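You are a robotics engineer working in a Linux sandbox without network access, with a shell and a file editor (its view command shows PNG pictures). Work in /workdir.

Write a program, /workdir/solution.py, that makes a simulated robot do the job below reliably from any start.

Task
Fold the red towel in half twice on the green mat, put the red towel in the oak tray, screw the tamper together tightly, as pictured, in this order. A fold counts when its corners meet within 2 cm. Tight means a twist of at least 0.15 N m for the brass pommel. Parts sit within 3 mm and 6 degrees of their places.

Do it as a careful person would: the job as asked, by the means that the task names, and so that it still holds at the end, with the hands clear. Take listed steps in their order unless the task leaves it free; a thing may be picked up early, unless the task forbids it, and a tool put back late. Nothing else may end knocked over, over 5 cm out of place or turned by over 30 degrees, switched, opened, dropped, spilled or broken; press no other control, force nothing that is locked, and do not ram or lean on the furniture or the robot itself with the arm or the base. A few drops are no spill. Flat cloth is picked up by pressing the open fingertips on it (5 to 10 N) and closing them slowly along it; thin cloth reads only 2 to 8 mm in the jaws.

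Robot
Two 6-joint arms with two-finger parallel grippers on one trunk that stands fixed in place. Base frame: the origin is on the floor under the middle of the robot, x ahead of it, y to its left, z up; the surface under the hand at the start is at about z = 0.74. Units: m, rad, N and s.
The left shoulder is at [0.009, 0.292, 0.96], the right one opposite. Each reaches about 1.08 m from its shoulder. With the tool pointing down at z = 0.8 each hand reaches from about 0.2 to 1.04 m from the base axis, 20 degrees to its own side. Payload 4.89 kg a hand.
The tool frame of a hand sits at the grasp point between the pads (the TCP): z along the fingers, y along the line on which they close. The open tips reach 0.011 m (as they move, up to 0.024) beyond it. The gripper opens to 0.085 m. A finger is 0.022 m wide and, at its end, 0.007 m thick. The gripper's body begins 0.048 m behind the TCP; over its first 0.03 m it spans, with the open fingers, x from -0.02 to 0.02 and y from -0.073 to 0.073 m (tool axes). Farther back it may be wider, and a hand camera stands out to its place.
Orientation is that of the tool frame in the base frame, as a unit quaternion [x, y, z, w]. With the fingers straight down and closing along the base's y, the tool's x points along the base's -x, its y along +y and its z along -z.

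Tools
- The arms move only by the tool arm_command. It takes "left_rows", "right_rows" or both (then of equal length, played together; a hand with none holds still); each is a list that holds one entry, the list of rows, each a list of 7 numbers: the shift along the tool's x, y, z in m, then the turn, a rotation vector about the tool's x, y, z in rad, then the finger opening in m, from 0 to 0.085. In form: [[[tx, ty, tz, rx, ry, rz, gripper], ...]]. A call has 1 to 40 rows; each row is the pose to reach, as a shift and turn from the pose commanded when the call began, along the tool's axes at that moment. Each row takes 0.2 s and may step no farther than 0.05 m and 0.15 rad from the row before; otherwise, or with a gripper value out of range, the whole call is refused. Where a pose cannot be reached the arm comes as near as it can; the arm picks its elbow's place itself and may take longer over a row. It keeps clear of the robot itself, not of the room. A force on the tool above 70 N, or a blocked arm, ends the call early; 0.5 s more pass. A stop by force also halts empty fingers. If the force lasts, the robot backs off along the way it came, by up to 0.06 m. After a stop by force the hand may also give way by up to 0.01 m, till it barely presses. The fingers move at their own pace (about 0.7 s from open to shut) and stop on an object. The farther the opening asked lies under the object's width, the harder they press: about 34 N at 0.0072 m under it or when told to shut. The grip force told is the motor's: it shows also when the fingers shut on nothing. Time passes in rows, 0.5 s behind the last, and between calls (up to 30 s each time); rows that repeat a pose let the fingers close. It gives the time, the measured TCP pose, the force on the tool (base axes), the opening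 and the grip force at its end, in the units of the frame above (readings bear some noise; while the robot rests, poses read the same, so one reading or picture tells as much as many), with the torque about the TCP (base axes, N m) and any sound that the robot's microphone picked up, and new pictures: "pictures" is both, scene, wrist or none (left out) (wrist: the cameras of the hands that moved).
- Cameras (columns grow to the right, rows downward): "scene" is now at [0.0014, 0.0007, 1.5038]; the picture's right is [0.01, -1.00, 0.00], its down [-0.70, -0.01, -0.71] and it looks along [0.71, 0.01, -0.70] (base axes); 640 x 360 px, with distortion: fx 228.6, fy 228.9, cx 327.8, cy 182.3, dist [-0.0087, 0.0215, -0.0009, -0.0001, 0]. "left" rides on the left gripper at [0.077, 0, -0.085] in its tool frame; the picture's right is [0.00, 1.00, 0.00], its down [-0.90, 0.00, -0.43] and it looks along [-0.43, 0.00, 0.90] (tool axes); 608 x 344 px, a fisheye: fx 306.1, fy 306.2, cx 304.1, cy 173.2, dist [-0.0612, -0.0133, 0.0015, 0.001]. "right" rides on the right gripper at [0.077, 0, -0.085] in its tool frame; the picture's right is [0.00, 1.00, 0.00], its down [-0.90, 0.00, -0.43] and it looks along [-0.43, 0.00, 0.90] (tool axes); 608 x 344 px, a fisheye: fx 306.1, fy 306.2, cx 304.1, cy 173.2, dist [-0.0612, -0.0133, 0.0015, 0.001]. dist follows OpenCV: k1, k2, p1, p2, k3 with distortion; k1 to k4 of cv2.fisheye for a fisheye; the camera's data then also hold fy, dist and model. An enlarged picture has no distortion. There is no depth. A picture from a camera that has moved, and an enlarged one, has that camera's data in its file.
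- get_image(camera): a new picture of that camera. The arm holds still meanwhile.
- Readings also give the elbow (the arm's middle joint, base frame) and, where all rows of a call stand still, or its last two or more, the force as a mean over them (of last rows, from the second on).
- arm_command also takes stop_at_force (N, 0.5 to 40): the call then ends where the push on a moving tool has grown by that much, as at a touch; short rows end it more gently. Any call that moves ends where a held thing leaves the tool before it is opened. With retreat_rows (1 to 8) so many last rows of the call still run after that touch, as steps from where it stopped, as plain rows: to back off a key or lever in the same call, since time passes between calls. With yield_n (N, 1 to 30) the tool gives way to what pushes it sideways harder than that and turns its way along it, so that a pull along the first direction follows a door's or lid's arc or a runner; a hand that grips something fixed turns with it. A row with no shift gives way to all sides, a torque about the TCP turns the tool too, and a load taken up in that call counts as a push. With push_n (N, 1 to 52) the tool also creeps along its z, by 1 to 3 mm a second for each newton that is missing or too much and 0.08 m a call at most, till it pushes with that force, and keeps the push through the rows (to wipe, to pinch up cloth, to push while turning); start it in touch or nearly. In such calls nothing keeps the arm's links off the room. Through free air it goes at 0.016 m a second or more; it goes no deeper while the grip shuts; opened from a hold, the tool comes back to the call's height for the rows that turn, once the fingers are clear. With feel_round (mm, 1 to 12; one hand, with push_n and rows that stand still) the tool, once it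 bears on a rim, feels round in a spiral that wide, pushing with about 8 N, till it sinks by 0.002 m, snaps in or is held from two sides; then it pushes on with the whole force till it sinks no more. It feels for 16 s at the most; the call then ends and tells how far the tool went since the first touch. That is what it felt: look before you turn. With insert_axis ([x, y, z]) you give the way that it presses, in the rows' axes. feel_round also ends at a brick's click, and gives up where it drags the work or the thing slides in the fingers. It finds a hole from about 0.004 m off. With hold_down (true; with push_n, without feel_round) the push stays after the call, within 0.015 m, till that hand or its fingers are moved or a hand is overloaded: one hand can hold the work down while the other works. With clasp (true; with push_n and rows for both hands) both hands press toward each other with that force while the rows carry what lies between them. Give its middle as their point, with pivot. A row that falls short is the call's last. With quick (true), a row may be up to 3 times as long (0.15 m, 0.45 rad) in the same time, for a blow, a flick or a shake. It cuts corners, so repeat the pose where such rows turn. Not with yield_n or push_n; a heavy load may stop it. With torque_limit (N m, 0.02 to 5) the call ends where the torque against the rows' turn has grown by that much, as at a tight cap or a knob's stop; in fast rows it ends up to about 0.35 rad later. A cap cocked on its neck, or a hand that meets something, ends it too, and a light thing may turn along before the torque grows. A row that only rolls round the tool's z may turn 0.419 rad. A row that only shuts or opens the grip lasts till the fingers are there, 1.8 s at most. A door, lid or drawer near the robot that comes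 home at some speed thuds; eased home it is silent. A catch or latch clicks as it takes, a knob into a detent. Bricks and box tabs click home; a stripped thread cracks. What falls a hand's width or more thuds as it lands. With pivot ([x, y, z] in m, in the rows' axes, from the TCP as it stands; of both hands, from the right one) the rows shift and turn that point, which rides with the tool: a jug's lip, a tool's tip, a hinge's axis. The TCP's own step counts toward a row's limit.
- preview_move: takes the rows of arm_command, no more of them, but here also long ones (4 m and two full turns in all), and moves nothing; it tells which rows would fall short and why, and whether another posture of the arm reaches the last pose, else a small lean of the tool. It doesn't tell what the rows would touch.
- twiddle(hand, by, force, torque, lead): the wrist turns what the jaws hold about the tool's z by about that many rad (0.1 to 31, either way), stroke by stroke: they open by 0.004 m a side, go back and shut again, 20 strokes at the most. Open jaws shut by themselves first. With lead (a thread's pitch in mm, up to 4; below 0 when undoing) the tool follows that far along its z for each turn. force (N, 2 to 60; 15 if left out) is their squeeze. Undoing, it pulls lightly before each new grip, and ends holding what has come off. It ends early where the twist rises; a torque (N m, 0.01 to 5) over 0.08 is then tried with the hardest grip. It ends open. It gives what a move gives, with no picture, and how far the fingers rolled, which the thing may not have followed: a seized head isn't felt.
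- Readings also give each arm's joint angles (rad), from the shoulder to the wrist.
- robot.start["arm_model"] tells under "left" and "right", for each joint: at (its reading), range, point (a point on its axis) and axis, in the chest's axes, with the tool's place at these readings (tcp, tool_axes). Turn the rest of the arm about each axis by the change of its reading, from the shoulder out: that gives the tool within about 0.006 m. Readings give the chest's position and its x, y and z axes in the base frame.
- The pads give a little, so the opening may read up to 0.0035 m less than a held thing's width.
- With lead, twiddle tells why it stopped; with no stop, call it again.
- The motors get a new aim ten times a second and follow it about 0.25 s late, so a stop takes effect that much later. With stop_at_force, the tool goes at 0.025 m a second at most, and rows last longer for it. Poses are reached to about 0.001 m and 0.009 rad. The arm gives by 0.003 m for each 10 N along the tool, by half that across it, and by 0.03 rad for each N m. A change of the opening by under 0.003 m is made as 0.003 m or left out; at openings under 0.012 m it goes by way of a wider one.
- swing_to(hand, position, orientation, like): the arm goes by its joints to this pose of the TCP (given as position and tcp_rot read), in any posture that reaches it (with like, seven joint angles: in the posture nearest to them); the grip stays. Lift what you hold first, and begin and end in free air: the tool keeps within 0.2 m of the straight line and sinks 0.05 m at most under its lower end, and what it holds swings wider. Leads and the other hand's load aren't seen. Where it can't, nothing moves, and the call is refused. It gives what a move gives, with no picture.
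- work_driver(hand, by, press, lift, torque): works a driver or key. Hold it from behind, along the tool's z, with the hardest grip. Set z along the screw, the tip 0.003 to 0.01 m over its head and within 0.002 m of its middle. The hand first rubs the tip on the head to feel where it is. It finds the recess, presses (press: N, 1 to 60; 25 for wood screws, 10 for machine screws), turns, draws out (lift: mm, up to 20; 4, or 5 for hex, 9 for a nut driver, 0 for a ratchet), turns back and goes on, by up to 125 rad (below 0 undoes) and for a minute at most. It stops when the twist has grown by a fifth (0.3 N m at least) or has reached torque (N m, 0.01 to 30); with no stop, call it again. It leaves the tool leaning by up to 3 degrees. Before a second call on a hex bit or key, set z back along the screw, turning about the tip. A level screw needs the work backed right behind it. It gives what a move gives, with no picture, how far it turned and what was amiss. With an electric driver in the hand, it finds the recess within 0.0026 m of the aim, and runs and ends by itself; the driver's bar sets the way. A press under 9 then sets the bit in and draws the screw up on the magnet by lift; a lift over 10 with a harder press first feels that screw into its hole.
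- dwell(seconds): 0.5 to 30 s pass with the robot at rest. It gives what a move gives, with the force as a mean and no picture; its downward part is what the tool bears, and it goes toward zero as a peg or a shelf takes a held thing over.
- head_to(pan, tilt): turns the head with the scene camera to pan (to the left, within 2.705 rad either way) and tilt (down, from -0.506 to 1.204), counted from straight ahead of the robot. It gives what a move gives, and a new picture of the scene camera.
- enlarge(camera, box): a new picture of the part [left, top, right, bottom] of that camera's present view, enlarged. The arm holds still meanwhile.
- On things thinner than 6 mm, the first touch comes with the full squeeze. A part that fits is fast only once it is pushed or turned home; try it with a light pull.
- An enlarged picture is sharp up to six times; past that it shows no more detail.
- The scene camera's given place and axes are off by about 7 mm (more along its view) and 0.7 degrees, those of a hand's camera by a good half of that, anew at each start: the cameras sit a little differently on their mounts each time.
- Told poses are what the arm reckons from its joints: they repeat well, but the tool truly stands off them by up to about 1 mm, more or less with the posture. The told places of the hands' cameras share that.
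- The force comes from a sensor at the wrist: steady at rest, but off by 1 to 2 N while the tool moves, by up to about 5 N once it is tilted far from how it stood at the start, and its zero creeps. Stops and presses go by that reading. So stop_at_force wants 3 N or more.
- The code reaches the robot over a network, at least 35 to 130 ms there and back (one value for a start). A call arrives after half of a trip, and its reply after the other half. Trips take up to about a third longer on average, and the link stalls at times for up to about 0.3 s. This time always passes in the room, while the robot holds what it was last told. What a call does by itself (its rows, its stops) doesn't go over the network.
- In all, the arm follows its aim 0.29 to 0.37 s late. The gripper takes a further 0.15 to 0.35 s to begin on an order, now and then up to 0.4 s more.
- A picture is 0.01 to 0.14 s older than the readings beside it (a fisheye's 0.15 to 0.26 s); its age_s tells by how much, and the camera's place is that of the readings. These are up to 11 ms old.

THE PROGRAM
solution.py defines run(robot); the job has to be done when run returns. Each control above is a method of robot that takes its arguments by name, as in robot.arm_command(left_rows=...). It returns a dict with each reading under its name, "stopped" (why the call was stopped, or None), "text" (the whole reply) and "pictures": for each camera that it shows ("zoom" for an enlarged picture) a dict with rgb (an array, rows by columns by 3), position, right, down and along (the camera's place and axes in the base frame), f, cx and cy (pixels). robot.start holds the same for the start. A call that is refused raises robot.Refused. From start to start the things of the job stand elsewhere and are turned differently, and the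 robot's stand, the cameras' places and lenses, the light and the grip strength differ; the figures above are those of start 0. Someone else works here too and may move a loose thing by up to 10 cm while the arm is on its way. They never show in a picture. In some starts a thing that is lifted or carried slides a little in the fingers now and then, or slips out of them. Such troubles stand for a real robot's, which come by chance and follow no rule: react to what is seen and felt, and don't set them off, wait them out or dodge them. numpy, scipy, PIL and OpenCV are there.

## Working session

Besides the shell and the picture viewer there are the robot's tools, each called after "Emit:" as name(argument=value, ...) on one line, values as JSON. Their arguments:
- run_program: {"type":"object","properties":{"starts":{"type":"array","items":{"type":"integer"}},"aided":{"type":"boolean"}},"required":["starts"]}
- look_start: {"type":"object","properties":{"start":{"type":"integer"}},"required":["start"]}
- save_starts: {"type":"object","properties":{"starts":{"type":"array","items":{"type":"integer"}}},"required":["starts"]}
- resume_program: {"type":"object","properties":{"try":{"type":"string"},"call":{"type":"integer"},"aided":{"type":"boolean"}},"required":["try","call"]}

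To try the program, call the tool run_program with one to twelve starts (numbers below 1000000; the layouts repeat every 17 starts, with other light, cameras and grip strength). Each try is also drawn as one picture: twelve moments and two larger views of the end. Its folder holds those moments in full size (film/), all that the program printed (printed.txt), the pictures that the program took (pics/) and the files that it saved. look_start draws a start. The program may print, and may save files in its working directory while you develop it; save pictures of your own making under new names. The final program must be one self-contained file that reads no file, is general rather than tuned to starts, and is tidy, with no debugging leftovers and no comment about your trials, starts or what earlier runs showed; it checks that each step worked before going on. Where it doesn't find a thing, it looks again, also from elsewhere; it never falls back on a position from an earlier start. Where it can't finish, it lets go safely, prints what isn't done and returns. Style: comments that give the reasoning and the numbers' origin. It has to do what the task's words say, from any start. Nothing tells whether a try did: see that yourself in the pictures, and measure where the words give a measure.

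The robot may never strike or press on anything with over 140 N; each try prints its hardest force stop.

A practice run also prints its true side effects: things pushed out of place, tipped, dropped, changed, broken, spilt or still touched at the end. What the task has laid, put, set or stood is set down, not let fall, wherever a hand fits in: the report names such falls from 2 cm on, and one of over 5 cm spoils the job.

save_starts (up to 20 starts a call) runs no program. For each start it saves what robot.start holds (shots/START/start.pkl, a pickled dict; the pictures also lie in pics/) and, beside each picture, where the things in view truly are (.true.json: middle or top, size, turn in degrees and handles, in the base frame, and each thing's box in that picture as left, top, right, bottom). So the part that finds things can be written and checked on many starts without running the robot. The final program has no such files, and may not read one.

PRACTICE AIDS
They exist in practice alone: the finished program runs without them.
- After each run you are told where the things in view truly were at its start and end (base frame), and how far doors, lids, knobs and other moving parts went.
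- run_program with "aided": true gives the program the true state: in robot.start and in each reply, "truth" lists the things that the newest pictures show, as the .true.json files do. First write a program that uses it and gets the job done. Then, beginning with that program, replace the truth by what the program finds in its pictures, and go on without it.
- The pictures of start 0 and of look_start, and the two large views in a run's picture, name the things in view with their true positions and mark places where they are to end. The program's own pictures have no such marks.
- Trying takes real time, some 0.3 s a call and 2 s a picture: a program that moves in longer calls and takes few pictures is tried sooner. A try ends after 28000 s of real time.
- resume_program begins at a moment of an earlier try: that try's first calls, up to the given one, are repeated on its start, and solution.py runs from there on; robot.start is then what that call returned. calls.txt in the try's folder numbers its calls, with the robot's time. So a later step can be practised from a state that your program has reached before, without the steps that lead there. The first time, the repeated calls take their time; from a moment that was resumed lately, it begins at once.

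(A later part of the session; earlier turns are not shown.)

```bash
cd /workdir/dev; cat h_fold.py
```

```text
# ---------------------------------------------------------------------------- folding
#
# A pinch from above takes one layer only. So the first fold ends with the short hems standing out
# over the table's edge, where a hand can take all layers by their faces.

OVERHANG = np.array([0.024, 0.02])     # left and right: enough for a bite, too little to hang down
ADVANCE = 0.006     # how far the lower fingertip goes in over the table


def on_lower_tip(point, rot, gap):
    """The pose that puts the tip of the lower finger, on its inner face, at this point."""
    return point - rot.apply([0, -np.sign(rot.apply([0, 1, 0])[2]) * gap / 2, finger_reach(gap)]), rot, gap


def pitched(yaw, pitch, roll):
    """Fingers pointing toward `yaw` and `pitch` below level. At a roll of +-90 degrees they are one above
    the other, with the camera to their right or left."""
    return Rot.from_rotvec(yaw * UP) * Rot.from_rotvec([0, pitch - np.pi / 2, 0]) * down(roll)


def flattest(arms, poses):
    """The least pitch at which the wrists can take these poses."""
    for pitch in np.arange(0.45, 1.0, 0.05):
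        if all(arms.model[h].reaches(*pose[:2]) for both in poses(pitch) for h, pose in both.items()):
            break
    return pitch


def hem_ridges(cell, sheet):
    """The left hand at the middle of the far hem, the right at the near one. Where the far hand has to
    lean toward the robot to reach, the near one leans too, to make room for it."""
    axes = sheet.box.axes
    far, near = (Tip((sheet.corners[end, "left"] + sheet.corners[end, "right"]) / 2 - end * 0.01 * axes[0], axes[1]) for end in (FAR, NEAR))
    left = Ridge(cell, "left", far, -axes[0], 0.04)
    right = Ridge(cell, "right", near, -axes[0], 0.04, max(left.nod - 0.07, 0))
    left.shift, right.shift = -0.005 * axes[0], 0.005 * axes[0]
    return [left, right]


def hem_places(cell, across):
    """Where the towel's near hem lies, as the mat's `along`, at these places. The head sees the hem and the
    mat's front rim in one picture, so its own error drops out."""
    mat = cell.mat
    along, columns = np.arange(-0.04, 0.09, 0.001) - mat.half[0], np.linspace(*across, 40)
    points = np.concatenate([mat.point(along[:, None], columns), np.full((len(along), 40, 1), MAT)], -1)
    u, v = cell.head_view().pixels(points).mean((0, 1)).astype(int).tolist()
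    rgb = cell.head_view([u - 48, v - 27, u + 48, v + 27]).sample(points)
    SAVE('hem', cv2.resize(rgb, (240, 130)))
    gaps = is_green(rgb).sum(0) * 0.001
    return stats.siegelslopes(gaps, columns)[0] * (across - np.mean(across)) + np.median(gaps) - mat.half[0]


def fold_hanging(cell, sheet):
    """Lifts the towel by the middles of its long hems, so that its halves hang together, turns it to face
    the robot, and draws it onto the mat. Then lays it again with the short hems just over the table's edge."""
    arms, mat, ridges = cell.arms, cell.mat, hem_ridges(cell, sheet)
    LOG('  ridges', [(float(round(p.yaw, 2)), float(round(p.nod, 2))) for p in ridges])
    if any(seen.edge_near(p.edge) is None for p, seen in zip(ridges, hover(cell, ridges))) or not catch(arms, ridges, 0.0009):
        raise Mishap("the towel's hems were not caught")
    half, (along, across) = span(arms) / 2, mat.local((fingertips(arms, "left") + fingertips(arms, "right")) / 2)

    def hands(along, height, across=0.02, turned=1.0):
        angle = sheet.box.yaw + turned * (mat.yaw + np.pi / 2 - sheet.box.yaw)
        return {p.hand: tip_pose(arms, p.hand, at(mat.point(own, across) + SIDE[p.hand] * half * bearing(angle), MAT + height),
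                                 p.yaw + angle - sheet.box.yaw) for p, own in zip(ridges, np.broadcast_to(along, 2))}

    def drape(end):
        carry(arms, hands(before, 0.2), hands(before, 0.1), hands(cell.front + 0.04, 0.045), hands(end - 0.03, 0.02), hands(end, 0.008),
              step=0.025, settle=1)

    before, end = cell.front - 0.04, 0.01 + LONG / 2 - mat.half[0]
    path = [{h: (arms.pos[h] + at(-0.01 * mat.axes[0], 0.08), None, None) for h in HANDS},
            {h: (arms.pos[h] + at(-0.06 * mat.axes[0], 0.2), None, None) for h in HANDS},
            hands(-0.12, 0.22, across, 0.33), hands(-0.14, 0.22, turned=0.67), hands(-0.14, 0.22)]
    LOG('  free', arms.free(*path))
    carry(arms, *path, step=0.03)
    half += 0.012
    carry(arms, hands(-0.14, 0.22), step=0.004, stop_at_force=3)
    half = span(arms) / 2 - 0.001
    TW(arms, 'taut')
    drape(end)
    TW(arms, 'on mat')
    lengths = np.clip(end - hem_places(cell, 0.02 + np.array([half, -half])), 0.13, 0.19)
    LOG('  lengths', lengths)
    carry(arms, hands(-0.01, 0.1), hands(cell.front + 0.05, 0.19), step=0.03)
    drape(cell.front - OVERHANG + lengths)
    TW(arms, 'laid')
    let_go(arms, HANDS)


def jaws_at_edge(cell, across, back, height, pitch, roll, gap=0.0):
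    """The pose with the lower fingertip `back` before the table's edge, pointing at it."""
    mat = cell.mat
    return on_lower_tip(at(mat.point(cell.front - back, across), MAT + height), pitched(mat.yaw, pitch, roll), gap)


def clamp(cell, hand, across, roll):
    """Takes the overhanging hems by their faces: the lower finger goes in beneath them, rises along
    the table's edge to scoop up what droops, and slides in under them before the upper one shuts."""
    arms = cell.arms

    def jaws(back, height, pitch, gap):
        return {hand: jaws_at_edge(cell, across, back, height, pitch, roll, gap)}

    low = flattest(arms, lambda pitch: [jaws(0.05, -0.03, pitch, 0.05), jaws(-ADVANCE, 0.007, pitch, 0)])
    LOG('  pitch', low)
    arms.arrive(jaws(0.06, 0.05, low + 0.2, 0.05))
    arms.follow(jaws(0.05, -0.03, low, 0.05), jaws(0.003, -0.03, low, 0.05), jaws(0.003, -0.004, low, 0.05), step=0.025)
    arms.follow(jaws(0.003, 0.007, low, 0.05), jaws(-ADVANCE, 0.007, low, 0.05), step=0.006)
    arms.follow(jaws(-ADVANCE, 0.007, low, 0), step=0.007, settle=5)
    TW(arms, 'clamped')
    return low


def fold_over(cell, strip):
    """Turns the right half over onto the left one. The right hand has the two corners by their faces, the left
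    one the end of the first crease. They stay low, so that the cloth rolls over without a kink."""
    arms, mat, axes, bite = cell.arms, cell.mat, strip.box.axes, VAR['bite']
    start, end = (mat.local(strip.corners[NEAR, h])[1] - SIDE[h] * bite for h in ("right", "left"))
    end -= 0.004 + 0.85 * (strip.depths[0] - strip.depths[1])       # a wedge-shaped strip swings round as it rolls over
    pitch = clamp(cell, "right", start, -np.pi / 2)
    far = Pinch(cell, "left", Tip(strip.corners[FAR, "right"] - 0.012 * axes[0], axes[1]), axes[0], 0.034)
    LOG('  far', far.yaw, far.nod)
    arms.arrive({"left": far.pose(0.06)})
    if not catch(arms, [far]):
        raise Mishap("the far corner was not caught")
    held, upright = fingertips(arms, "left")[:2], arms.rot["left"]
    goal = strip.corners[FAR, "left"] - 0.012 * axes[0] - (far.depth - 0.007) * axes[1]

    def hands(k, height, turned, back=0.0, gap=0.0):
        lean = Rot.from_rotvec(-0.7 * k * at(axes[0], 0)) * Rot.from_rotvec(k * twist * UP) * upright
        spot = at(held + k * (goal - held) + back * axes[1], MAT + height + 0.4 * back)
        return {"right": jaws_at_edge(cell, start + k * (end - start), back - ADVANCE + 0.005 * k, height, pitch, (0.98 * turned - 0.5) * np.pi, gap),
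                "left": on_lower_tip(spot, lean, gap)}

    for twist in np.arange(0, 0.6, 0.05):       # the left wrist is near the end of its roll
        if arms.model["left"].reaches(*hands(1, 0.08, 1, 0.06)["left"][:2]):
            break
    LOG('  twist', twist)
    path = [hands(*p) for p in ((0, 0.02, 0.1), (0.1, 0.04, 0.45), (0.3, 0.05, 0.85), (0.6, 0.045, 1), (0.85, 0.035, 1), (1, 0.012, 1))]
    LOG('  free', arms.free(*path))
    carry(arms, *path, step=0.025, settle=1)
    TW(arms, 'over')
    arms.follow(hands(1, 0.012, 1, 0, 0.022), step=0.005, settle=2)
    TW(arms, 'open')
    arms.follow(hands(1, 0.012, 1, 0.04, 0.022), step=0.01)
    arms.follow(hands(1, 0.08, 1, 0.06, 0.022))
    TW(arms, 'free')
    iron(arms, [Pinch(cell, "left", Tip(strip.corners[FAR, "left"] - 0.015 * axes[0], -axes[1]), -axes[0])])


def carry_to_tray(cell, packet, tray, inset=0.038):
    """Takes all four hems by their faces, draws the folded towel wholly onto the mat, and from there lays
    it in the tray. Hanging from its hems it keeps its folds; it lands with its first crease at the far end.
    The hold lies nearer to the corners than to the second crease, since loose corners would flop under."""
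    arms, mat = cell.arms, cell.mat
    across = mat.local(packet.corners[NEAR, "left"])[1] - inset
    off = across - mat.local(packet.box.centre)[1]
    low = clamp(cell, "left", across, np.pi / 2)
    if not holds(arms, "left", 0.0033):     # four layers read 3.5 mm or more, and each makes 0.8 mm
        raise Mishap("not all four layers were caught")

    def hand(place, along, height, pitch, gap=0):
        """Held left of its middle, the towel hangs a little to the left, so the hand starts farther right."""
        floor, aside = TRAY_FLOOR if place is tray else MAT, np.interp(along, [-0.064, 0.04], [0, -VAR['aside'][place is tray]])
        return {"left": on_lower_tip(at(place.point(along, off + aside), floor + height), pitched(place.yaw, pitch, np.pi / 2), gap)}

    def steps(tag, *path, **options):
        if not VAR.get('trace'):
            return carry(arms, *path, **options)
        for k, w in enumerate(path):
            reply = carry(arms, w, **options); TW(arms, tag + 'abcdefg'[k])
            if VAR['trace'] > 1: wzoom(cell, 'right', fingertips(arms, 'left') - 0.03 * UP, 70, tag)
        return reply

    def lay(place):
        """The pitch keeps the lower knuckle off the table and the tray's rim."""
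        steps('lay', *[hand(place, *pose) for pose in ((0.08, 0.16, 1.1), (0.04, 0.1, 1.0), (-0.022, 0.045, 0.9), (-0.064, 0.014, 0.85))],
              step=0.02, settle=1)
        TW(arms, 'laid')
        arms.follow(hand(place, -0.064, 0.014, 0.85, 0.025), step=0.012, settle=2)
        TW(arms, 'open')

    spot = Rectangle(mat.point(-0.03, across - off), TRAY, mat.yaw)
    steps('lift', *[{"left": jaws_at_edge(cell, across, back, height, pitch, np.pi / 2)} for back, height, pitch in (
        (-ADVANCE, 0.022, low), (-0.02, 0.06, low), (-0.07, 0.14, 0.8))], hand(spot, 0.02, 0.22, 1.1), hand(spot, 0.08, 0.21, 1.1), step=0.025, settle=1)
    TW(arms, 'hangs')
    lay(spot)
    arms.follow(hand(spot, -0.064, 0.014, 0.85), step=0.007, settle=4)
    TW(arms, 'shut')
    reply = steps('lift', hand(spot, -0.04, 0.12, 1.0), hand(spot, 0.03, 0.23, 1.1), hand(tray, 0.08, 0.23, 1.1), step=0.025, settle=2, pictures="wrist")
    TW(arms, 'over tray')
    seen = fit_tray(cell.view("left", reply["pictures"]["left"]), tray.centre, 0.12)
    if seen and np.linalg.norm(seen.centre - tray.centre) > 0.012:      # somebody has moved it
        tray = seen
        carry(arms, hand(tray, 0.08, 0.23, 1.1), step=0.025, settle=2)
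    lay(tray)
    arms.follow(hand(tray, -0.092, 0.04, 0.85, 0.025), hand(tray, -0.112, 0.12, 1.1, 0.025), step=0.015)
    TW(arms, 'free')


def put_down(cell):
    """After a mishap: a hand that still holds the towel lays it on the mat, and the hands rise clear."""
    arms = cell.arms
    holding = [h for h in HANDS if holds(arms, h)]
    if holding:
        with contextlib.suppress(Mishap):
            return lay_from_one(cell, holding[0])
    let_go(arms, HANDS)


def check_in_tray(cell):
    """Still a quarter of the open towel, and all of it within the tray's walls."""
    tray = find_tray(cell)
    top = Top(cell.view("left"), cell.mat, cell.mat.local(tray.centre)[1], tray)
    KEEP(cell, top); wzoom(cell, 'left', at(tray.centre, MAT), 100, 'w')
    packet = Sheet(top)
    if not packet.measures(LONG / 2, SHORT / 2, 0.022) or tray.depth(top.outline).min() < 0.002:
        raise Mishap("the towel does not lie folded in the tray")
    return packet, tray


def smooth_top_corner(cell, packet, tray):
    """The jaws may have turned up the top layer's corner. The finger needs 1 cm beside it."""
    tip = packet.tip(NEAR, "left")
    tip.xy = tip.xy + tip.inward * max(0.016 - tray.depth(tip.xy), 0) * np.sqrt(2)
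    pinch = Pinch(cell, "left", tip, -packet.box.axes[0])
    pinch.floor = TRAY_FLOOR + 0.003
    LOG('  room', tray.depth(tip.xy), pinch.yaw, pinch.nod)
    if np.isfinite(pinch.cost):
        iron(cell.arms, [pinch])


def fold_towel(cell):
    """Each stage is measured before the next; whatever went wrong, the towel is spread anew."""
    random = np.random.default_rng(0)
    for _ in range(12):
        try:
            fold_hanging(cell, spread(cell, random))
            strip = Sheet(look_down(cell, -0.1))
            if not strip.measures(LONG / 2, SHORT, 0.015):
                raise Mishap("the first fold is askew")
            fold_over(cell, strip)
            packet = Sheet(look_down(cell, -0.1)); wzoom(cell, 'left', at(packet.box.centre, MAT), 75, 'w')
            if not packet.measures(LONG / 2, SHORT / 2, 0.015) or packet.top_layer_off() > 0.018:
                raise Mishap("the second fold is askew")
            carry_to_tray(cell, packet, find_tray(cell))
            smooth_top_corner(cell, *check_in_tray(cell))
            check_in_tray(cell)
            TW(cell.arms, 'END')
            return
        except Mishap as mishap:
            print(f"{mishap}; trying again")
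            LOG('MISHAP', mishap)
            put_down(cell)
    raise Trouble("too many attempts at the towel went wrong")
```

```bash
cd /workdir/dev; cat g_spread.py; cat ../build.sh; cat x_common.txt t_lib.txt
```

```text
# ---------------------------------------------------------------------------- spreading the towel
#
# Cloth that hangs from two points and is drawn onto the table lands with its own corners trailing.
# From such a corner a hem leads to the next hold, and a towel held by a long hem lands flat.

# How blunt a corner may be. A far one curls up, and shows all its curl. A near one curls down, so the mat
# hides most of it until the towel is lifted.
BLUNT = {FAR: 0.011, NEAR: 0.009}


def hanging_length(cell, hands):
    """How far the towel hangs below the fingertips, by the head's picture. It is dark from that side,
    so it is told from the oak and the floor by red and blue together."""
    tips = [fingertips(cell.arms, h) for h in hands]
    reach, drop = 0.06 + np.linalg.norm(tips[0] - tips[-1]) / 2, np.arange(0, 0.43, 0.003)
    points = np.mean(tips, 0) + np.arange(-reach, reach, 0.003)[:, None] * at(cell.mat.axes[1], 0) - drop[:, None, None] * UP
    view = cell.head_view()
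    red, blue = tints(view.sample(points), view.rgb)
    cloth = largest(morph(morph((red > 0.55) & (red + 2 * blue > 0.35), cv2.MORPH_CLOSE, 4), cv2.MORPH_OPEN, 1))
    SAVE('sheet', np.hstack([view.sample(points), view.sample(points) * cloth[..., None]]))
    return drop[cloth.any(1)].max() if cloth.sum() > 300 else 0.3


def lay_from_two(cell, pinches):
    """Lifts the towel by two points, draws it taut, and drags it over the table's front edge onto the mat.
    The jaws reach 2 cm below a hem, and that strip would flop over. With the fingers leaning toward
    each other, as the corners' diagonals do, the hem itself is what is taut."""
    arms, mat = cell.arms, cell.mat
    left, right = (fingertips(arms, h)[:2] for h in HANDS)
    middle, half, angle = (left + right) / 2, span(arms) / 2, wrap(heading(left - right) - mat.yaw - np.pi / 2)

    def hands(along, height, lean, turned=1.0):
        """In the end side by side, with the cameras outward."""
        centre, way = middle + turned * (mat.point(along, 0.01) - middle), bearing(mat.yaw + np.pi / 2 + (1 - turned) * angle)
        poses = {}
        for p in pinches:
            side = SIDE[p.hand]
            point, yaw = at(centre + side * half * way, MAT + height), p.yaw + turned * (mat.yaw - side * np.pi / 2 - p.yaw)
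            rot = Rot.from_rotvec(side * lean * at(-mat.axes[0], 0)) * tip_pose(arms, p.hand, point, yaw)[1]
            poses[p.hand] = point - rot.apply([0, 0, TIP]), rot, None
        return poses

    path = [hands(-0.06, *pose) for pose in ((0.12, 0, 0.1), (0.24, 0, 0.4), (0.32, 0.4, 0.7), (0.36, 0.9))]
    if not arms.free(*path):
        raise Mishap("the arms would meet in lifting the towel")
    carry(arms, *path, settle=1)
    TW(arms, 'lifted')
    half = 0.215
    carry(arms, hands(-0.06, 0.36, 0.9), step=0.005, stop_at_force=3)
    half, length = min(span(arms) / 2 - 0.001, 0.167), hanging_length(cell, HANDS)
    TW(arms, 'taut'); LOG('  span', span(arms), 'length', length)
    front, end = cell.front, np.clip(length - mat.half[0], 0.08, 0.1)
    extra = max(length - 0.26, 0)       # what is longer than the mat is deep is piled up at the held end
    path = [(front - 0.13, min(length + 0.05, 0.36), 0.9), (front - 0.13, 0.05, 0.9),      # creased flaps get below the edge,
            (front - 0.04, 0.05, 0.9), (front - 0.02, 0.11, 0.9),                          # which then combs them out
            (end - 0.11 + extra, 0.11 + extra, 0.9), (end - 0.07 + 0.7 * extra, 0.07 + 1.5 * extra, 0.4), (end - 0.03, 0.025, 0), (end, 0.008, 0)]
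    carry(arms, *[hands(*pose) for pose in path], step=0.04)
    TW(arms, 'laid')
    let_go(arms, HANDS)


def lay_from_one(cell, hand):
    """Lays the towel across the mat from one hand, so that its lowest corner trails."""
    arms, mat, side, other = cell.arms, cell.mat, SIDE[hand], OTHER[hand]

    def over(across, height):
        return {hand: tip_pose(arms, hand, at(mat.point(-0.02, side * across), MAT + height), -side * 0.8)}

    LOG('  one hand', hand)
    raised = {h: at(arms.pos[h], max(arms.pos[h][2], MAT + 0.25)) for h in HANDS}
    ahead = at(max(-0.06 - mat.local(fingertips(arms, hand))[0], 0) * mat.axes[0], 0)       # first of all, over the table
    arms.follow(*[{h: (raised[h] + k * ahead, None, 0.04 * (h == other)) for h in HANDS} for k in (0, 1)])
    arms.arrive({other: arms.pose(other, at(mat.point(-0.06, -side * 0.44), MAT + 0.3), side * 0.8)})
    carry(arms, over(-0.03, 0.4), over(-0.13, 0.44), step=0.035, settle=3)
    length = hanging_length(cell, [hand])
    TW(arms, 'hangs'); LOG('  length', length)
    end = min(length - 0.13, 0.17)
    carry(arms, over(-0.13, min(length + 0.02, 0.44)), over(end, max(length - 0.3, 0) + 0.04), over(end, 0.015), step=0.035)
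    let_go(arms, [hand])


def merit(top, a, b):
    """What two tips are worth as holds: best are corners at the ends of a long hem. Stripes along the
    line between them show a hem that no other layer covers; lifting a covered one twists the towel."""
    apart = np.linalg.norm(a.xy - b.xy)
    hem = top.hem_between(a.xy, b.xy) ** 2 * np.interp(apart, [0.24, 0.29, 0.34], [0, 0.7, 1])
    return a.corner + b.corner + 3 * min(apart / LONG, 1) + 4 * hem


def choose_pair(cell, top, tips, chance):
    """The best two tips that the hands can take side by side; one behind the other, the arms would meet.
    chance() keeps a choice that leads nowhere from being repeated."""
    pairs = [(a, b) for a, b in itertools.permutations(tips, 2) if np.linalg.norm(a.xy - b.xy) > 0.16 and unit(a.xy - b.xy)[1] > 0.5]
    for a, b in sorted(pairs, key=lambda pair: chance() - merit(top, *pair))[:6]:
        pinches = [Pinch(cell, h, tip, SIDE[h] * unit(a.xy - b.xy)) for h, tip in zip(HANDS, (a, b))]
        if all(np.isfinite(p.cost) for p in pinches) and cell.arms.way(*[{p.hand: p.pose(lift) for p in pinches} for lift in (0.09, 0)]):
            LOG('  pair', a.xy, b.xy, a.corner, b.corner, 'hem', top.hem_between(a.xy, b.xy), 'cost', sum(p.cost for p in pinches), [float(round(p.yaw, 2)) for p in pinches])
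            return pinches
    return None


def fetch(cell):
    """Takes the towel where it lies widest, on the mat or beside it, and lays it across the mat."""
    arms, mat = cell.arms, cell.mat
    for across in (0, 0.25, -0.2):
        top = look_down(cell, across=across)
        room = ndimage.distance_transform_edt(top.mask).clip(0, 30) * (mat.local(top.plan.xy)[..., 0] > cell.front + 0.012)
        if top.shows_towel and not top.mask[:, [0, -1]].any():
            break
    else:
        raise Trouble("the red towel is not to be seen on the table")
    if mat.local(top.outline)[:, 1].max() > mat.half[1]:
        room *= np.abs(find_tray(cell).depth(top.plan.xy) - 0.003) > 0.028      # no finger on the tray's rim
    spot = top.plan.xy.reshape(-1, 2)[(room + 20 * mat.depth(top.plan.xy)).argmax()]
    hand = "left" if mat.local(spot)[1] > -0.05 else "right"
    ridge = Ridge(cell, hand, Tip(spot, mat.axes[1]), -mat.axes[0], 0.036)
    arms.arrive({OTHER[hand]: arms.pose(OTHER[hand], at(mat.point(-0.06, -SIDE[hand] * 0.36), MAT + 0.3))})
    arms.arrive({hand: ridge.pose(0.07)})
    arms.go(hand, *ridge.pose(), step=0.005, stop_at_force=6)
    ridge.floor += arms.pos[hand][2] - ridge.pose()[0][2]
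    if not catch(arms, [ridge]):
        raise Mishap("the towel was not caught")
    lay_from_one(cell, hand)
    return -SIDE[hand] * mat.axes[1]


def open_out(cell, top, trailing, chance):
    """One round of spreading. `trailing` is the side on which the last round left a corner; returns the next."""
    arms, mat = cell.arms, cell.mat
    tips = [tip for tip in top.tips() if is_clear(mat, tip.xy)] if top.shows_towel else []
    for tip in tips if trailing is not None else ():
        tip.corner += 0.5 * ((top.outline - tip.xy) @ trailing < 0.03).all()
    pinches = choose_pair(cell, top, tips, chance)
    MARK(top, tips, pinches or [])
    if not pinches:
        return fetch(cell)
    for p, seen in zip(pinches, hover(cell, pinches)):
        LOG('  refine', p.hand, p.edge, seen.edge_near(p.edge), 'yaw', p.yaw, 'nod', p.nod)
        p.edge = seen.edge_near(p.edge)
        if p.edge is None:
            raise Mishap("the towel is not where it was")
    if not catch(arms, pinches):
        raise Mishap("the towel was not caught")
    lay_from_two(cell, pinches)
    return -mat.axes[0]


def lies_open(sheet):
    """Flat but for curled corners, and lengthwise on the mat."""
    mat = sheet.top.mat
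    return (sheet.top.share > 0.93 and sheet.measures(SHORT, LONG, 0.025) and max(sheet.blunt.values()) < 0.03
            and abs(sheet.box.yaw - mat.yaw) < 0.3 and mat.depth(list(sheet.corners.values())).min() > -0.02)


def smooth(cell, sheet):
    """The far hem was held last: it may have flopped over toward the robot, about 3 cm wide, and its corners
    curl up. Near corners mostly curl down, which sweeping does not mend, so only too blunt ones are tried."""
    def sweep(tips, reach=0.07):
        pinches = [Pinch(cell, h, tip, SIDE[h] * axes[1]) for h, tip in tips.items() if is_clear(cell.mat, tip.xy)]
        if not pinches or not all(np.isfinite(p.cost) for p in pinches):
            return sheet
        iron(cell.arms, pinches, reach)
        return Sheet(look_down(cell))

    axes = sheet.box.axes
    if sheet.top.share > 0.85 and sheet.measures(SHORT - 0.03, LONG, 0.014):
        LOG('  unflop')
        sheet = sweep({h: Tip(sheet.corners[FAR, h] + np.array([0.022, -0.035 * SIDE[h]]) @ axes, -axes[0]) for h in HANDS}, 0.085)
    for end, allowed in ((FAR, 0), (NEAR, BLUNT[NEAR])):
        if lies_open(sheet):
            sheet = sweep({h: sheet.tip(end, h) for h in HANDS if sheet.blunt[end, h] >= allowed})
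    return sheet


def spread(cell, random):
    trailing, leeway, best, stalled = None, 0.0, 0.0, 0
    for _ in range(25):
        top = look_down(cell)
        if top.shows_towel:
            sheet = smooth(cell, Sheet(top))
            top = sheet.top
            if lies_open(sheet):
                if all(blunt < BLUNT[end] + leeway for (end, _), blunt in sheet.blunt.items()):
                    return sheet
                leeway += 0.0007        # a corner may be creased for good
        if cell.arms.reply['clock'] > CAP: raise Trouble('cap')
        stalled = 0 if top.share > min(best + 0.03, 0.85) else stalled + 1
        best = max(best, top.share) if stalled else top.share
        trailing = open_out(cell, top, trailing, lambda: random.uniform(0, min(0.3 + 0.5 * stalled, 2.5)))
    raise Mishap("the towel does not lie open yet")
#!/bin/bash
cd /workdir/dev; cat a_head.py dbg.py [b-y]_*.py ${1:-z_run.py} > ../solution.py; python3 -m py_compile ../solution.py
import os
def claim():
    for i in range(1000):
        try:
            os.mkdir(f'/workdir/dev/claims/{i}'); return i
        except FileExistsError: pass
        except Exception as e:
            LOG('claim failed',e); return 0
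def resumed(robot,run):
    cell=Cell(robot); cell.mat=Rectangle(run[0],[0.15,0.215],run[1]); cell.front=-0.176
    cell.mount={'left':np.array(run[2])/1000,'right':np.array(run[3][:6])/1000,'head':np.array(run[3][6:] or [0]*6)/1000}
    return cell
R7_3=([0.746,-0.096],-0.002,[-5.555, -2.473, 0.869, 0.195, 1.807, -1.929],[3.814, 2.517, -5.103, -3.939, -2.375, 1.584])
def zoom(cell,p,tag):
    c=View(cell.robot.get_image(camera='scene')['pictures']['scene']).pixels(p)
    SAVE(tag,cell.robot.enlarge(camera='scene',box=[int(c[0]-40),int(c[1]-25),int(c[0]+40),int(c[1]+25)])['pictures']['zoom']['rgb'])
def pat(cell,hand,xy,push=5):
    arms=cell.arms; p,R,_=tip_pose(arms,hand,at(xy,MAT+0.004),0)
    arms.follow({hand:(p+0.04*UP,R,0)},{hand:(p,R,0)},settle=1)
    arms.play({hand:[(p,R,0)]*4},push_n=push); TW(arms,'pat')
    arms.go(hand,p+0.04*UP,settle=3); TW(arms,'patted')
def from_log(robot,run):
    import re
    L=open(f'/workdir/runs/{run}/log.txt').read(); f=lambda key:[float(x) for x in re.findall(r'-?\d+\.?\d*(?:e-?\d+)?',re.search('^'+key+r' (.*?)( true.*)?$',L,re.M).group(1))]
    m,k=f('mat'),f('mount')
    return resumed(robot,(m[:2],m[4],k[:6],k[6:]))
def wzoom(cell,hand,p,r,tag):
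    c=cell.view(hand).pixels(p)
    SAVE(tag,cell.robot.enlarge(camera=hand,box=[int(max(0,c[0]-r*1.5)),int(max(0,c[1]-r)),int(min(607,c[0]+r*1.5)),int(min(343,c[1]+r))])['pictures']['zoom']['rgb'])
def side(cell,p,yaw,tag,hand='left',r=70):
    arms=cell.arms; rot=pitched(yaw,0.75,0); q=at(p-0.11*bearing(yaw),MAT+0.045)
    arms.follow({hand:(q+0.08*UP,rot,0.085)},{hand:(q,rot,0.085)},settle=2); wzoom(cell,hand,at(p,MAT),r,tag); arms.go(hand,q+0.1*UP)
TN={DISC:'tamping disc',COLLAR:'blue levelling collar',GRIP:'walnut tamper grip',POMMEL:'brass pommel'}
def ST(arms,tag,*parts):
    if not arms.reply.get('pictures'): arms.go('right',pictures='wrist')
    r=arms.reply; TRUE(r,'x'); P=np.array(r['right_position']); seen={t['name'] for t in r.get('truth',[])}
    LOG(f"[{r['clock']:.0f}s/{_time.time()-_T0:.0f}]",tag,np.round(P*1000).astype(int).tolist(),'w',round(arms.width('right')*1000,1),'Fz',round(arms.force('right')[2],1),'Tz',r['right_torque'][2],
        *[x for p in parts for t in [_TRUTH.get(TN[p])] if t for x in (p.name[-6:]+('' if TN[p] in seen else '(old)'),np.round((np.array(t['centre'])-P)*1000).astype(int).tolist(),int(t['yaw']),'tilt',t['tilt'])],'STOP '+str(r['stopped'])[:120] if r['stopped'] and 'as much as was asked' not in r['stopped'] else '')
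def dump(cell):
    arms=cell.arms; t=TRUE(arms.reply,'red towel'); p=np.array(t['centre']); tr=cell.mat.point(0,0.335)
    arms.arrive({'left':arms.pose('left',at(p,0.9),np.pi/2*-1,0.085),'right':arms.pose('right',at(cell.mat.point(-0.1,-0.3),1.0),0,0.085)},pictures='wrist')
    p=np.array(TRUE(arms.reply,'red towel')['centre'])
    arms.go('left',*arms.pose('left',at(p,0.9),-np.pi/2,0.085)); arms.go('left',*arms.pose('left',at(p,0.77),-np.pi/2,0.085)); arms.go('left',gap=0,settle=4)
    arms.follow({'left':arms.pose('left',at(p,1.0),-np.pi/2,0)},{'left':arms.pose('left',at(tr,1.0),0,0)},{'left':arms.pose('left',at(tr,0.82),0,0)})
    arms.go('left',gap=0.06,settle=3); arms.go('left',*arms.pose('left',at(tr-[0.05,0],1.0),0,0.085),settle=1,pictures='wrist')
    LOG('towel',TRUE(arms.reply,'red towel')['centre'])
_K=[0]
def RECORD(cell,views,tag):
    TRUE(cell.arms.reply,'x'); _K[0]+=1
    with open(f'v{_K[0]:03d}_{tag}.txt','w') as f: f.write(repr(dict(mat=[cell.mat.centre.tolist(),cell.mat.half.tolist(),float(cell.mat.yaw)],truth={p.name:_TRUTH.get(n) for p,n in TN.items()},leaflet=_TRUTH.get('leaflet'),
        views=[dict(position=v.origin.tolist(),right=v.axes[0].tolist(),down=v.axes[1].tolist(),along=v.axes[2].tolist(),f=float(v.focal[0]),fy=float(v.focal[1]),cx=float(v.centre[0]),cy=float(v.centre[1]),dist=v.dist.tolist(),model='fisheye') for v in views])))
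    for i,v in enumerate(views): cv2.imwrite(f'v{_K[0]:03d}_{tag}_{i}.png',v.rgb[...,::-1])
def SEEN(cell,views,tag,sights):
    if not sights: return
    p=sights[0].part; RECORD(cell,views,p.name[-4:].strip()+'_'+tag); t=_TRUTH.get(TN[p])
    LOG('  ',tag,p.name[-6:],*[('U' if s.upright else 'L' if s.lying else 'I')+f"{s.score:.2f} e{np.linalg.norm(s.point[:2]-t['centre'][:2])*1000 if t else -1:.0f}" for s in sights[:3]],'tilt',t and t['tilt'])
```

```bash
cd /workdir/dev; cat e_look.py f_cloth.py
```

```text
# ---------------------------------------------------------------------------- seeing the towel

LONG, SHORT = 0.357, 0.247      # the towel's sides, measured on the mat
STRIPES = 0.04                  # their spacing
FIRST_STRIPE = (0.02, 0.005)    # from a short and from a long hem, give or take 4 mm
NEAR, FAR = -1, 1


def mat_tint(rgb):
    green = is_green(rgb)
    return [np.median(c[green]) if green.any() else -0.2 for c in chroma(rgb)]


def tints(rgb, reference=None):
    """Chroma less the mat's own. The towel's red then reads (1.1, 0.05), its cream stripes and the
    white table about (0.3, 0.15), the oak (0.57, -0.26)."""
    return np.array(chroma(rgb)) - np.reshape(mat_tint(rgb if reference is None else reference), (2, 1, 1))


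class Tip:
    """A place on the towel's outline; `corner` (0 to 1) is how much it looks like one of its own corners."""

    def __init__(self, xy, inward, corner=0.0):
        self.xy, self.inward, self.corner = xy, inward, corner


class Top:
    """The towel as one picture shows it, redrawn from straight above at 1 mm a cell."""

    def __init__(self, view, mat, across=0.0, tray=None):
        self.mat, self.plan = mat, Plan(mat.point(0, across), mat.half + [0.08, 0.14], TRAY_FLOOR + 0.008 if tray else MAT + 0.002)
        self.rgb = view.sample(self.plan.points)
        red, blue = tints(self.rgb)
        self.cream = np.clip(1 - (red - 0.3) / 0.7, 0, 1)
        contrast = (tray or mat).depth(self.plan.xy) > 0.003        # on the white table a cream hem does not show
        cloth = blue > -0.05 if tray else red > 0.2
        body = largest(morph(morph((red > 0.7) & (blue > -0.15), cv2.MORPH_OPEN, 1), cv2.MORPH_CLOSE, 9))   # bridges the stripes
        hems = cloth & contrast & morph(body, cv2.MORPH_DILATE, 12)
        self.mask = ndimage.binary_fill_holes(largest(morph(hems | (body & (cloth | ~contrast)), cv2.MORPH_OPEN, 2)))
        self.share = self.mask.sum() * self.plan.res ** 2 / (LONG * SHORT)      # of the open towel's area
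        self.shows_towel = self.share > 0.04

    def cells(self, image, xy):
        col_row = self.plan.to_cell(xy)
        return ndimage.map_coordinates(image.astype(np.float32), [col_row[..., 1], col_row[..., 0]], order=1)

    def outline(self):
        """Points 1 mm apart, counterclockwise."""
        if not self.shows_towel:
            raise Mishap("the towel is not where it was")
        contours = cv2.findContours(self.mask.astype(np.uint8), cv2.RETR_EXTERNAL, cv2.CHAIN_APPROX_NONE)[0]
        xy = ndimage.gaussian_filter1d(self.plan.to_xy(contours[0][:, 0]), 1.5, axis=0, mode="wrap")
        arc = np.r_[0, np.cumsum(np.linalg.norm(np.diff(xy, axis=0), axis=1))]
        return np.stack([np.interp(np.arange(0, arc[-1], 0.001), arc, c) for c in xy.T], -1)

    def weave(self):
        """The stripes' direction at each cell as exp(4i * angle), times their contrast."""
        smooth = cv2.GaussianBlur(self.cream, (0, 0), 1.5)
        slope = -cv2.Sobel(smooth, cv2.CV_32F, 0, 1) - 1j * cv2.Sobel(smooth, cv2.CV_32F, 1, 0)
        return slope ** 4 / (np.abs(slope) ** 2 + 1e-9) * morph(self.mask, cv2.MORPH_ERODE, 4)

    def along_weave(self, xy, way):
        """How well the stripes at these points run along and across `way`: about 0.6 on smooth cloth if they do."""
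        weave = self.cells(self.weave.real, xy) + 1j * self.cells(self.weave.imag, xy)
        return (weave * np.exp(-4j * heading(way))).real.sum() / (np.abs(weave).sum() + 1e-6)

    def hem_between(self, p, q):
        """0 to 1: whether a band of cloth lies beside the line pq with its stripes along that line."""
        along = unit(q - p)
        line = p + np.arange(0, np.linalg.norm(q - p), 0.002)[:, None, None] * along
        bands = [line + side * np.arange(0.006, 0.045, 0.002)[:, None] * [-along[1], along[0]] for side in (-1, 1)]
        return np.clip(max(self.along_weave(band, along) * self.cells(self.mask, band).mean() for band in bands) / 0.5, 0, 1)

    def tips(self):
        """Where the outline turns outward by 40 degrees or more within 15 mm either way. On a towel
        that lies nearly open 25 degrees will do, since a curled corner looks round."""
        xy, least = self.outline, 0.7 if self.share < 0.9 else 0.45
        ahead, behind = np.roll(xy, -15, 0) - xy, np.roll(xy, 15, 0) - xy
        turn = wrap(np.arctan2(*ahead.T[::-1]) - np.arctan2(*-behind.T[::-1]))
        peaks = np.flatnonzero((turn == ndimage.maximum_filter1d(turn, 31, mode="wrap")) & (turn > least))
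        return [self.tip(np.roll(xy, -k, 0)) for k in peaks]

    def tip(self, outline):
        """The tip at the outline's first point. A corner has two hems at a right angle, both along the stripes."""
        hems = np.array([unit(outline[k * 30] - outline[k * 5]) for k in (1, -1)])
        patch = outline[0] + np.stack(np.meshgrid(*[np.arange(0, 0.04, 0.002)] * 2), -1) @ hems
        fit = np.mean([self.along_weave(patch, hem) for hem in hems]) - 0.5 * abs(hems[0] @ hems[1])
        return Tip(outline[0], unit(outline[20] + outline[-20] - 2 * outline[0]), np.clip(fit / 0.4 + 0.3, 0, 1))

    def edge_near(self, xy):
        """The nearest tip, else the nearest outline, or None. A raised tip is seen up to 3 cm off."""
        for points in ([tip.xy for tip in self.tips()], self.outline):
            nearest = min(points, key=lambda point: np.linalg.norm(point - xy), default=np.inf)
            if np.linalg.norm(nearest - xy) < 0.032:
                return nearest
        return None


class Sheet:
    """A four-cornered silhouette. Corners are keyed by (NEAR or FAR, hand), and lie where straight lines
    through the outline, 3 to 10 cm from the corner, meet; `blunt` is how far the cloth stays short of them."""

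    def __init__(self, top):
        self.top, self.box, self.corners, self.blunt = top, Rectangle.around(top.outline), {}, {}
        on_mat = top.mat.depth(top.outline) > 0.006
        for key in itertools.product((NEAR, FAR), HANDS):
            signs = np.array([key[0], SIDE[key[1]]])
            inside, lines = self.box.half - self.box.local(top.outline) * signs, []
            for axis in (0, 1):
                near = (np.abs(inside[:, 1 - axis] - 0.065) < 0.035) & (inside[:, axis] < 0.04)
                hem = inside[near & on_mat if (near & on_mat).sum() > 30 else near]
                lines.append(np.polyfit(hem[:, 1 - axis], hem[:, axis], 1) if len(hem) > 20 else np.zeros(2))
            slopes = np.clip([line[0] for line in lines], -0.5, 0.5)
            meet = np.linalg.solve([[1, -slopes[0]], [-slopes[1], 1]], [line[1] for line in lines])
            self.corners[key] = self.box.point(*((self.box.half - meet) * signs))
            self.blunt[key] = np.linalg.norm(top.outline - self.corners[key], axis=1).min()
        self.depths = np.array([np.linalg.norm(self.corners[FAR, h] - self.corners[NEAR, h]) for h in HANDS])
        self.widths = np.array([np.linalg.norm(self.corners[end, "left"] - self.corners[end, "right"]) for end in (NEAR, FAR)])
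        LOG('  sheet', round(top.share, 3), 'box', (self.box.half * 2000).astype(int), round(self.box.yaw, 2), 'd', (self.depths * 1000).astype(int), 'w', (self.widths * 1000).astype(int), *[x for k in self.corners for x in ((self.corners[k] * 1000).astype(int), int(self.blunt[k] * 1000))])

    def measures(self, depth, width, within):
        return max(*np.abs(self.depths - depth), *np.abs(self.widths - width)) < within

    def top_layer_off(self):
        """How far the top layer's near left corner lies from the silhouette's, by the phase of its stripes."""
        inward = np.array([[1], [-1]]) * self.box.axes
        patch = np.stack(np.meshgrid(*[np.arange(0.02, 0.1, 0.001)] * 2), -1).reshape(-1, 2) @ inward
        cream, normals, offsets = self.top.cells(self.top.cream, self.corners[NEAR, "left"] + patch), [], []
        for way, first in zip(inward, FIRST_STRIPE):
            fan = bearing(heading(way) + np.arange(-0.3, 0.3, 0.01)).T
            waves = np.exp(2j * np.pi * fan @ patch.T / STRIPES) @ (cream - cream.mean())
            best = np.abs(waves).argmax()
            normals.append(fan[best])
            offsets.append(wrap(np.angle(waves[best]) / (2 * np.pi) * STRIPES - first, STRIPES))
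        LOG('  top layer', np.linalg.solve(normals, offsets) * 1000)
        return np.linalg.norm(np.linalg.solve(normals, offsets))

    def tip(self, end, hand):
        return Tip(self.corners[end, hand], -unit(np.array([end, SIDE[hand]]) @ self.box.axes), 1.0)


def look_down(cell, along=-0.06, across=0.0):
    """From 0.33 m a hand's camera sees a mat's area short of the fingertips; the other hand stands aside."""
    arms, mat = cell.arms, cell.mat
    hand = "left" if across >= 0 else "right"
    other = OTHER[hand]
    arms.arrive({hand: arms.pose(hand, at(mat.point(along, across + SIDE[hand] * 0.02), MAT + 0.33), 0, 0.085),
                 other: arms.pose(other, at(mat.point(-0.06, SIDE[other] * 0.3), MAT + 0.22), 0, 0.04)}, settle=1)
    top = Top(cell.view(hand), mat, across)
    KEEP(cell, top)
    return top


# ---------------------------------------------------------------------------- seeing the tray

TRAY = np.array([0.114, 0.086])     # half its outer sides, measured in pictures; its walls are 6 mm thick
TRAY_FLOOR, TRAY_RIM = TABLE + 0.006, TABLE + 0.028


def fit_tray(view, near, reach):
    """The tray's rim within `reach` of that place, or None: oak along its inside and none along its outside.
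    That holds with the towel or a finger before part of it, and not for the wooden floor."""
    plan = Plan(near, reach + np.array([0.15, 0.15]), TRAY_RIM, 0.002)
    red, blue = tints(view.sample(plan.points), view.rgb)
    oak = ((red > 0.38) & (blue < -0.08)).astype(np.float32)
    offsets, fits = Plan(np.zeros(2), np.array([0.16, 0.16]), 0, plan.res).xy, []
    for yaw in np.arange(-0.6, 0.6, 0.015):
        depth = Rectangle((0, 0), TRAY, yaw).depth(offsets)
        bands = np.clip(depth / plan.res, -1, 1) * (np.abs(depth) < 0.01)
        score = cv2.filter2D(oak, -1, (bands / bands.clip(0).sum()).astype(np.float32), borderType=cv2.BORDER_CONSTANT)
        score[np.abs(plan.xy - near).max(-1) > reach] = 0
        fits.append((score.max(), yaw, plan.xy.reshape(-1, 2)[score.argmax()]))
    score, yaw, centre = max(fits, key=lambda fit: fit[0])
    LOG('  tray', score, centre, np.degrees(yaw), 'true', _TRUTH.get('towel tray', {}).get('top'), _TRUTH.get('towel tray', {}).get('yaw')); SAVE('tray', view.rgb)
    return Rectangle(centre, TRAY, yaw) if score > 0.5 else None


def find_tray(cell):
    """Looks over the table to the left of the mat, and last straight down on what it has found."""
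    arms, places = cell.arms, [cell.mat.point(*place) for place in ((0, 0.33), (0.1, 0.42), (-0.05, 0.45), (0, 0.15))]
    for place in places:
        for _ in range(2):
            arms.arrive({"left": arms.pose("left", at(place - [0.03, 0], MAT + 0.27), 0, 0.085)}, settle=1)
            tray = fit_tray(cell.view("left"), place, 0.14)
            if tray is None:
                break
            if np.linalg.norm(tray.centre - place) < 0.06:
                return tray
            place = tray.centre
    raise Trouble("the oak tray is not to be seen")


# ---------------------------------------------------------------------------- handling cloth

TIP = 0.024     # the shut fingertips lie this far beyond the TCP


def fingertips(arms, hand):
    return arms.pos[hand] + arms.rot[hand].apply([0, 0, TIP])


def span(arms):
    return np.linalg.norm(fingertips(arms, "left") - fingertips(arms, "right"))


def tip_pose(arms, hand, point, yaw, gap=None, lean=0.0):
    """The pose that puts the fingertips at this point."""
    rot = arms.leaning(hand, np.asarray(point) + TIP * UP, yaw, lean)
    return point - rot.apply([0, 0, TIP]), rot, gap


def finger_reach(gap):
    """How far the tips lie beyond the TCP: 0.011 m open, 0.024 m shut, on an arc in between."""
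    return TIP - 0.013 * (gap / 0.085) ** 2.3


class Pinch:
    """How a hand takes an edge of cloth: one finger `depth` inside it and one just beyond it,
    closing along `inward`, with the camera turned toward `away` as far as that allows."""

    pins = 1    # the inner finger stays put while the jaws shut

    def __init__(self, cell, hand, tip, away, depth=0.034, least_nod=0.0):
        self.hand, self.edge, self.depth, self.floor, self.cost = hand, tip.xy, depth, MAT, np.inf
        self.shift = np.zeros(2)        # where to go after a miss
        choices = []
        for skew, flip, nod in itertools.product(np.arange(-1.2, 1.21, 0.2), (0, np.pi), np.arange(least_nod, 0.7, 0.07)):
            yaw = -SIDE[hand] * 0.8 + wrap(heading(tip.inward) + np.pi / 2 + skew + flip + SIDE[hand] * 0.8)
            clear_of_cards = cell.mat.local(tip.xy - 0.12 * bearing(yaw))[0] < cell.mat.half[0] + 0.025
            if abs(yaw + SIDE[hand] * 0.8) < 2.5 and clear_of_cards:
                choices.append((2 * abs(skew) + 2 * nod + 0.3 * (1 + bearing(yaw) @ away) ** 2, yaw, nod, skew))
        for cost, self.yaw, self.nod, skew in sorted(choices):
            self.inward = bearing(heading(tip.inward) + skew)
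            if all(cell.arms.model[hand].reaches(*self.pose(lift)[:2], bend) for lift, bend in ((0, 0.3), (0.09, 0.15))):
                self.cost = cost
                break

    def over(self, xy, lift, gap, rot):
        """A nodding finger, 0.022 m wide, touches with one edge; that edge goes to the spot."""
        return at(xy, self.floor + 0.002 + lift) - rot.apply([min(0.009, 0.05 * self.nod), 0, finger_reach(gap)]), rot, gap

    def pose(self, lift=0.0):
        gap = self.depth + 0.008
        return self.over(self.edge + self.inward * (self.depth - gap / 2), lift, gap, down(self.yaw, self.nod))


class Ridge(Pinch):
    """Both fingers on the cloth, shutting evenly on a ridge that rises at the tip."""

    pins = 0

    def pose(self, lift=0.0):
        return self.over(self.edge, lift, self.depth, down(self.yaw, self.nod))


def is_clear(mat, xy):
    """Whether a finger fits beside this point: parts may touch the mat's right rim, the tray stands 19 mm
    from its left one, and the cards 40 mm behind it."""
    along, across = mat.local(xy)
    return -0.012 < along + mat.half[0] and along < mat.half[0] - 0.008 and 0.012 - mat.half[1] < across < mat.half[1] - 0.004


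def holds(arms, hand, least=0.0006):
    """One layer reads 1.5 mm in the jaws, a hem that is barely caught 1 mm, empty jaws under 0.4 mm."""
    return arms.gap[hand] == 0 and arms.width(hand) > least


def touch_down(arms, pose, pinches):
    """Brings the fingertips onto the cloth, gently enough to feel a part or the tray's rim in their way."""
    arms.follow({p.hand: pose(p, 0.032) for p in pinches}, settle=1)
    if arms.follow({p.hand: pose(p, 0.002) for p in pinches}, step=0.005, settle=1, stop_at_force=8)["stopped"]:
        LOG('  touched', [arms.pos[p.hand][2] - pose(p, 0)[0][2] for p in pinches])
        if max(arms.pos[p.hand][2] - pose(p, 0)[0][2] for p in pinches) > 0.016:
            raise Mishap("a finger met something beside the towel")


def gather(arms, pinches):
    """Presses the open tips on with 7 N and shuts them slowly. The hand moves along as they shut, so
    that the inner finger pins the cloth and the outer one gathers the edge against it."""
    touch_down(arms, lambda p, lift: p.pose(lift), pinches)
    paths = {}
    for p in pinches:
        gap = arms.gap[p.hand]
        steps = np.linspace(gap, 0.014, 5)[1:]
        asked = np.r_[[gap] * 4, steps, 0, 0, 0]
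        reached = np.r_[[gap] * 5, steps, 0.007, 0.003]     # the fingers lag by a row
        paths[p.hand] = [(arms.pos[p.hand] + at(p.pins * p.inward * (gap - r) / 2, 0), arms.rot[p.hand], g)
                         for g, r in zip(asked, reached)]
    arms.play(paths, push_n=7)
    arms.follow({p.hand: (arms.pos[p.hand] + 0.015 * UP, None, 0) for p in pinches}, settle=1)
    TW(arms, 'pinched')


def catch(arms, pinches, least=0.00135):
    """Tells whether all these hands got hold. A miss, or a hem barely caught, is tried again a little deeper."""
    empty = list(pinches)
    for _ in range(4):
        gather(arms, empty)
        empty = [p for p in empty if not holds(arms, p.hand, least)]
        if not empty:
            break
        for p in empty:
            p.depth, p.edge = p.depth + 0.004, p.edge + p.shift
    return not empty


def hover(cell, pinches):
    """Brings the hands over their spots and looks again from there, since the towel may have been moved."""
    if not all(np.isfinite(p.cost) for p in pinches):
        raise Mishap("the towel lies out of reach")
    reply = cell.arms.arrive({p.hand: p.pose(0.09) for p in pinches}, settle=2, pictures="wrist")
    return [Top(cell.view(p.hand, reply["pictures"].get(p.hand)), cell.mat) for p in pinches]


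def carry(arms, *waypoints, **options):
    """Moves hands that hold cloth, and checks that they still do."""
    reply = arms.follow(*waypoints, **options)
    if not all(holds(arms, h) for h in waypoints[0]):
        TW(arms, 'SLIP')
        raise Mishap("the towel slipped out of the fingers")
    if reply["stopped"] and "stop_at_force" not in options:
        TW(arms, 'STOPPED')
        raise Mishap("a hand was stopped while it carried the towel")
    return reply


def let_go(arms, hands):
    arms.follow({h: (None, None, 0.025) for h in hands}, settle=1)
    arms.follow({h: (arms.pos[h] + 0.07 * UP, None, None) for h in hands})


def iron(arms, pinches, reach=0.07):
    """Lays curled corners flat: the inner finger pins the cloth `reach` from the corner, and the outer one
    sweeps out to it as the jaws open. That one is tilted 3 mm clear, so as not to drag the towel."""
    def pose(p, gap, lift):
        tilt = Rot.from_rotvec(0.003 / (gap + 0.007) * np.array([-p.inward[1], p.inward[0], 0]))
        return p.over(p.edge + p.inward * (reach - gap / 2), 0.001 + lift, gap, tilt * down(p.yaw, p.nod))

    asked = np.r_[[0.013] * 4, np.linspace(0.02, reach - 0.009, 7), [reach - 0.009] * 3]
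    reached = np.r_[asked[0], asked[:-1]]
    arms.arrive({p.hand: pose(p, asked[0], 0.05) for p in pinches})
    touch_down(arms, lambda p, lift: pose(p, asked[0], lift), pinches)
    arms.play({p.hand: [(*pose(p, r, 0.002)[:2], g) for g, r in zip(asked, reached)] for p in pinches}, push_n=5)
    arms.follow(*[{p.hand: (arms.pos[p.hand] + lift, None, reach - 0.005) for p in pinches}       # well up, in case cloth clings
                  for lift in ([0, 0, 0.05], [-0.04, 0, 0.15])])
    TW(arms, 'ironed')
```

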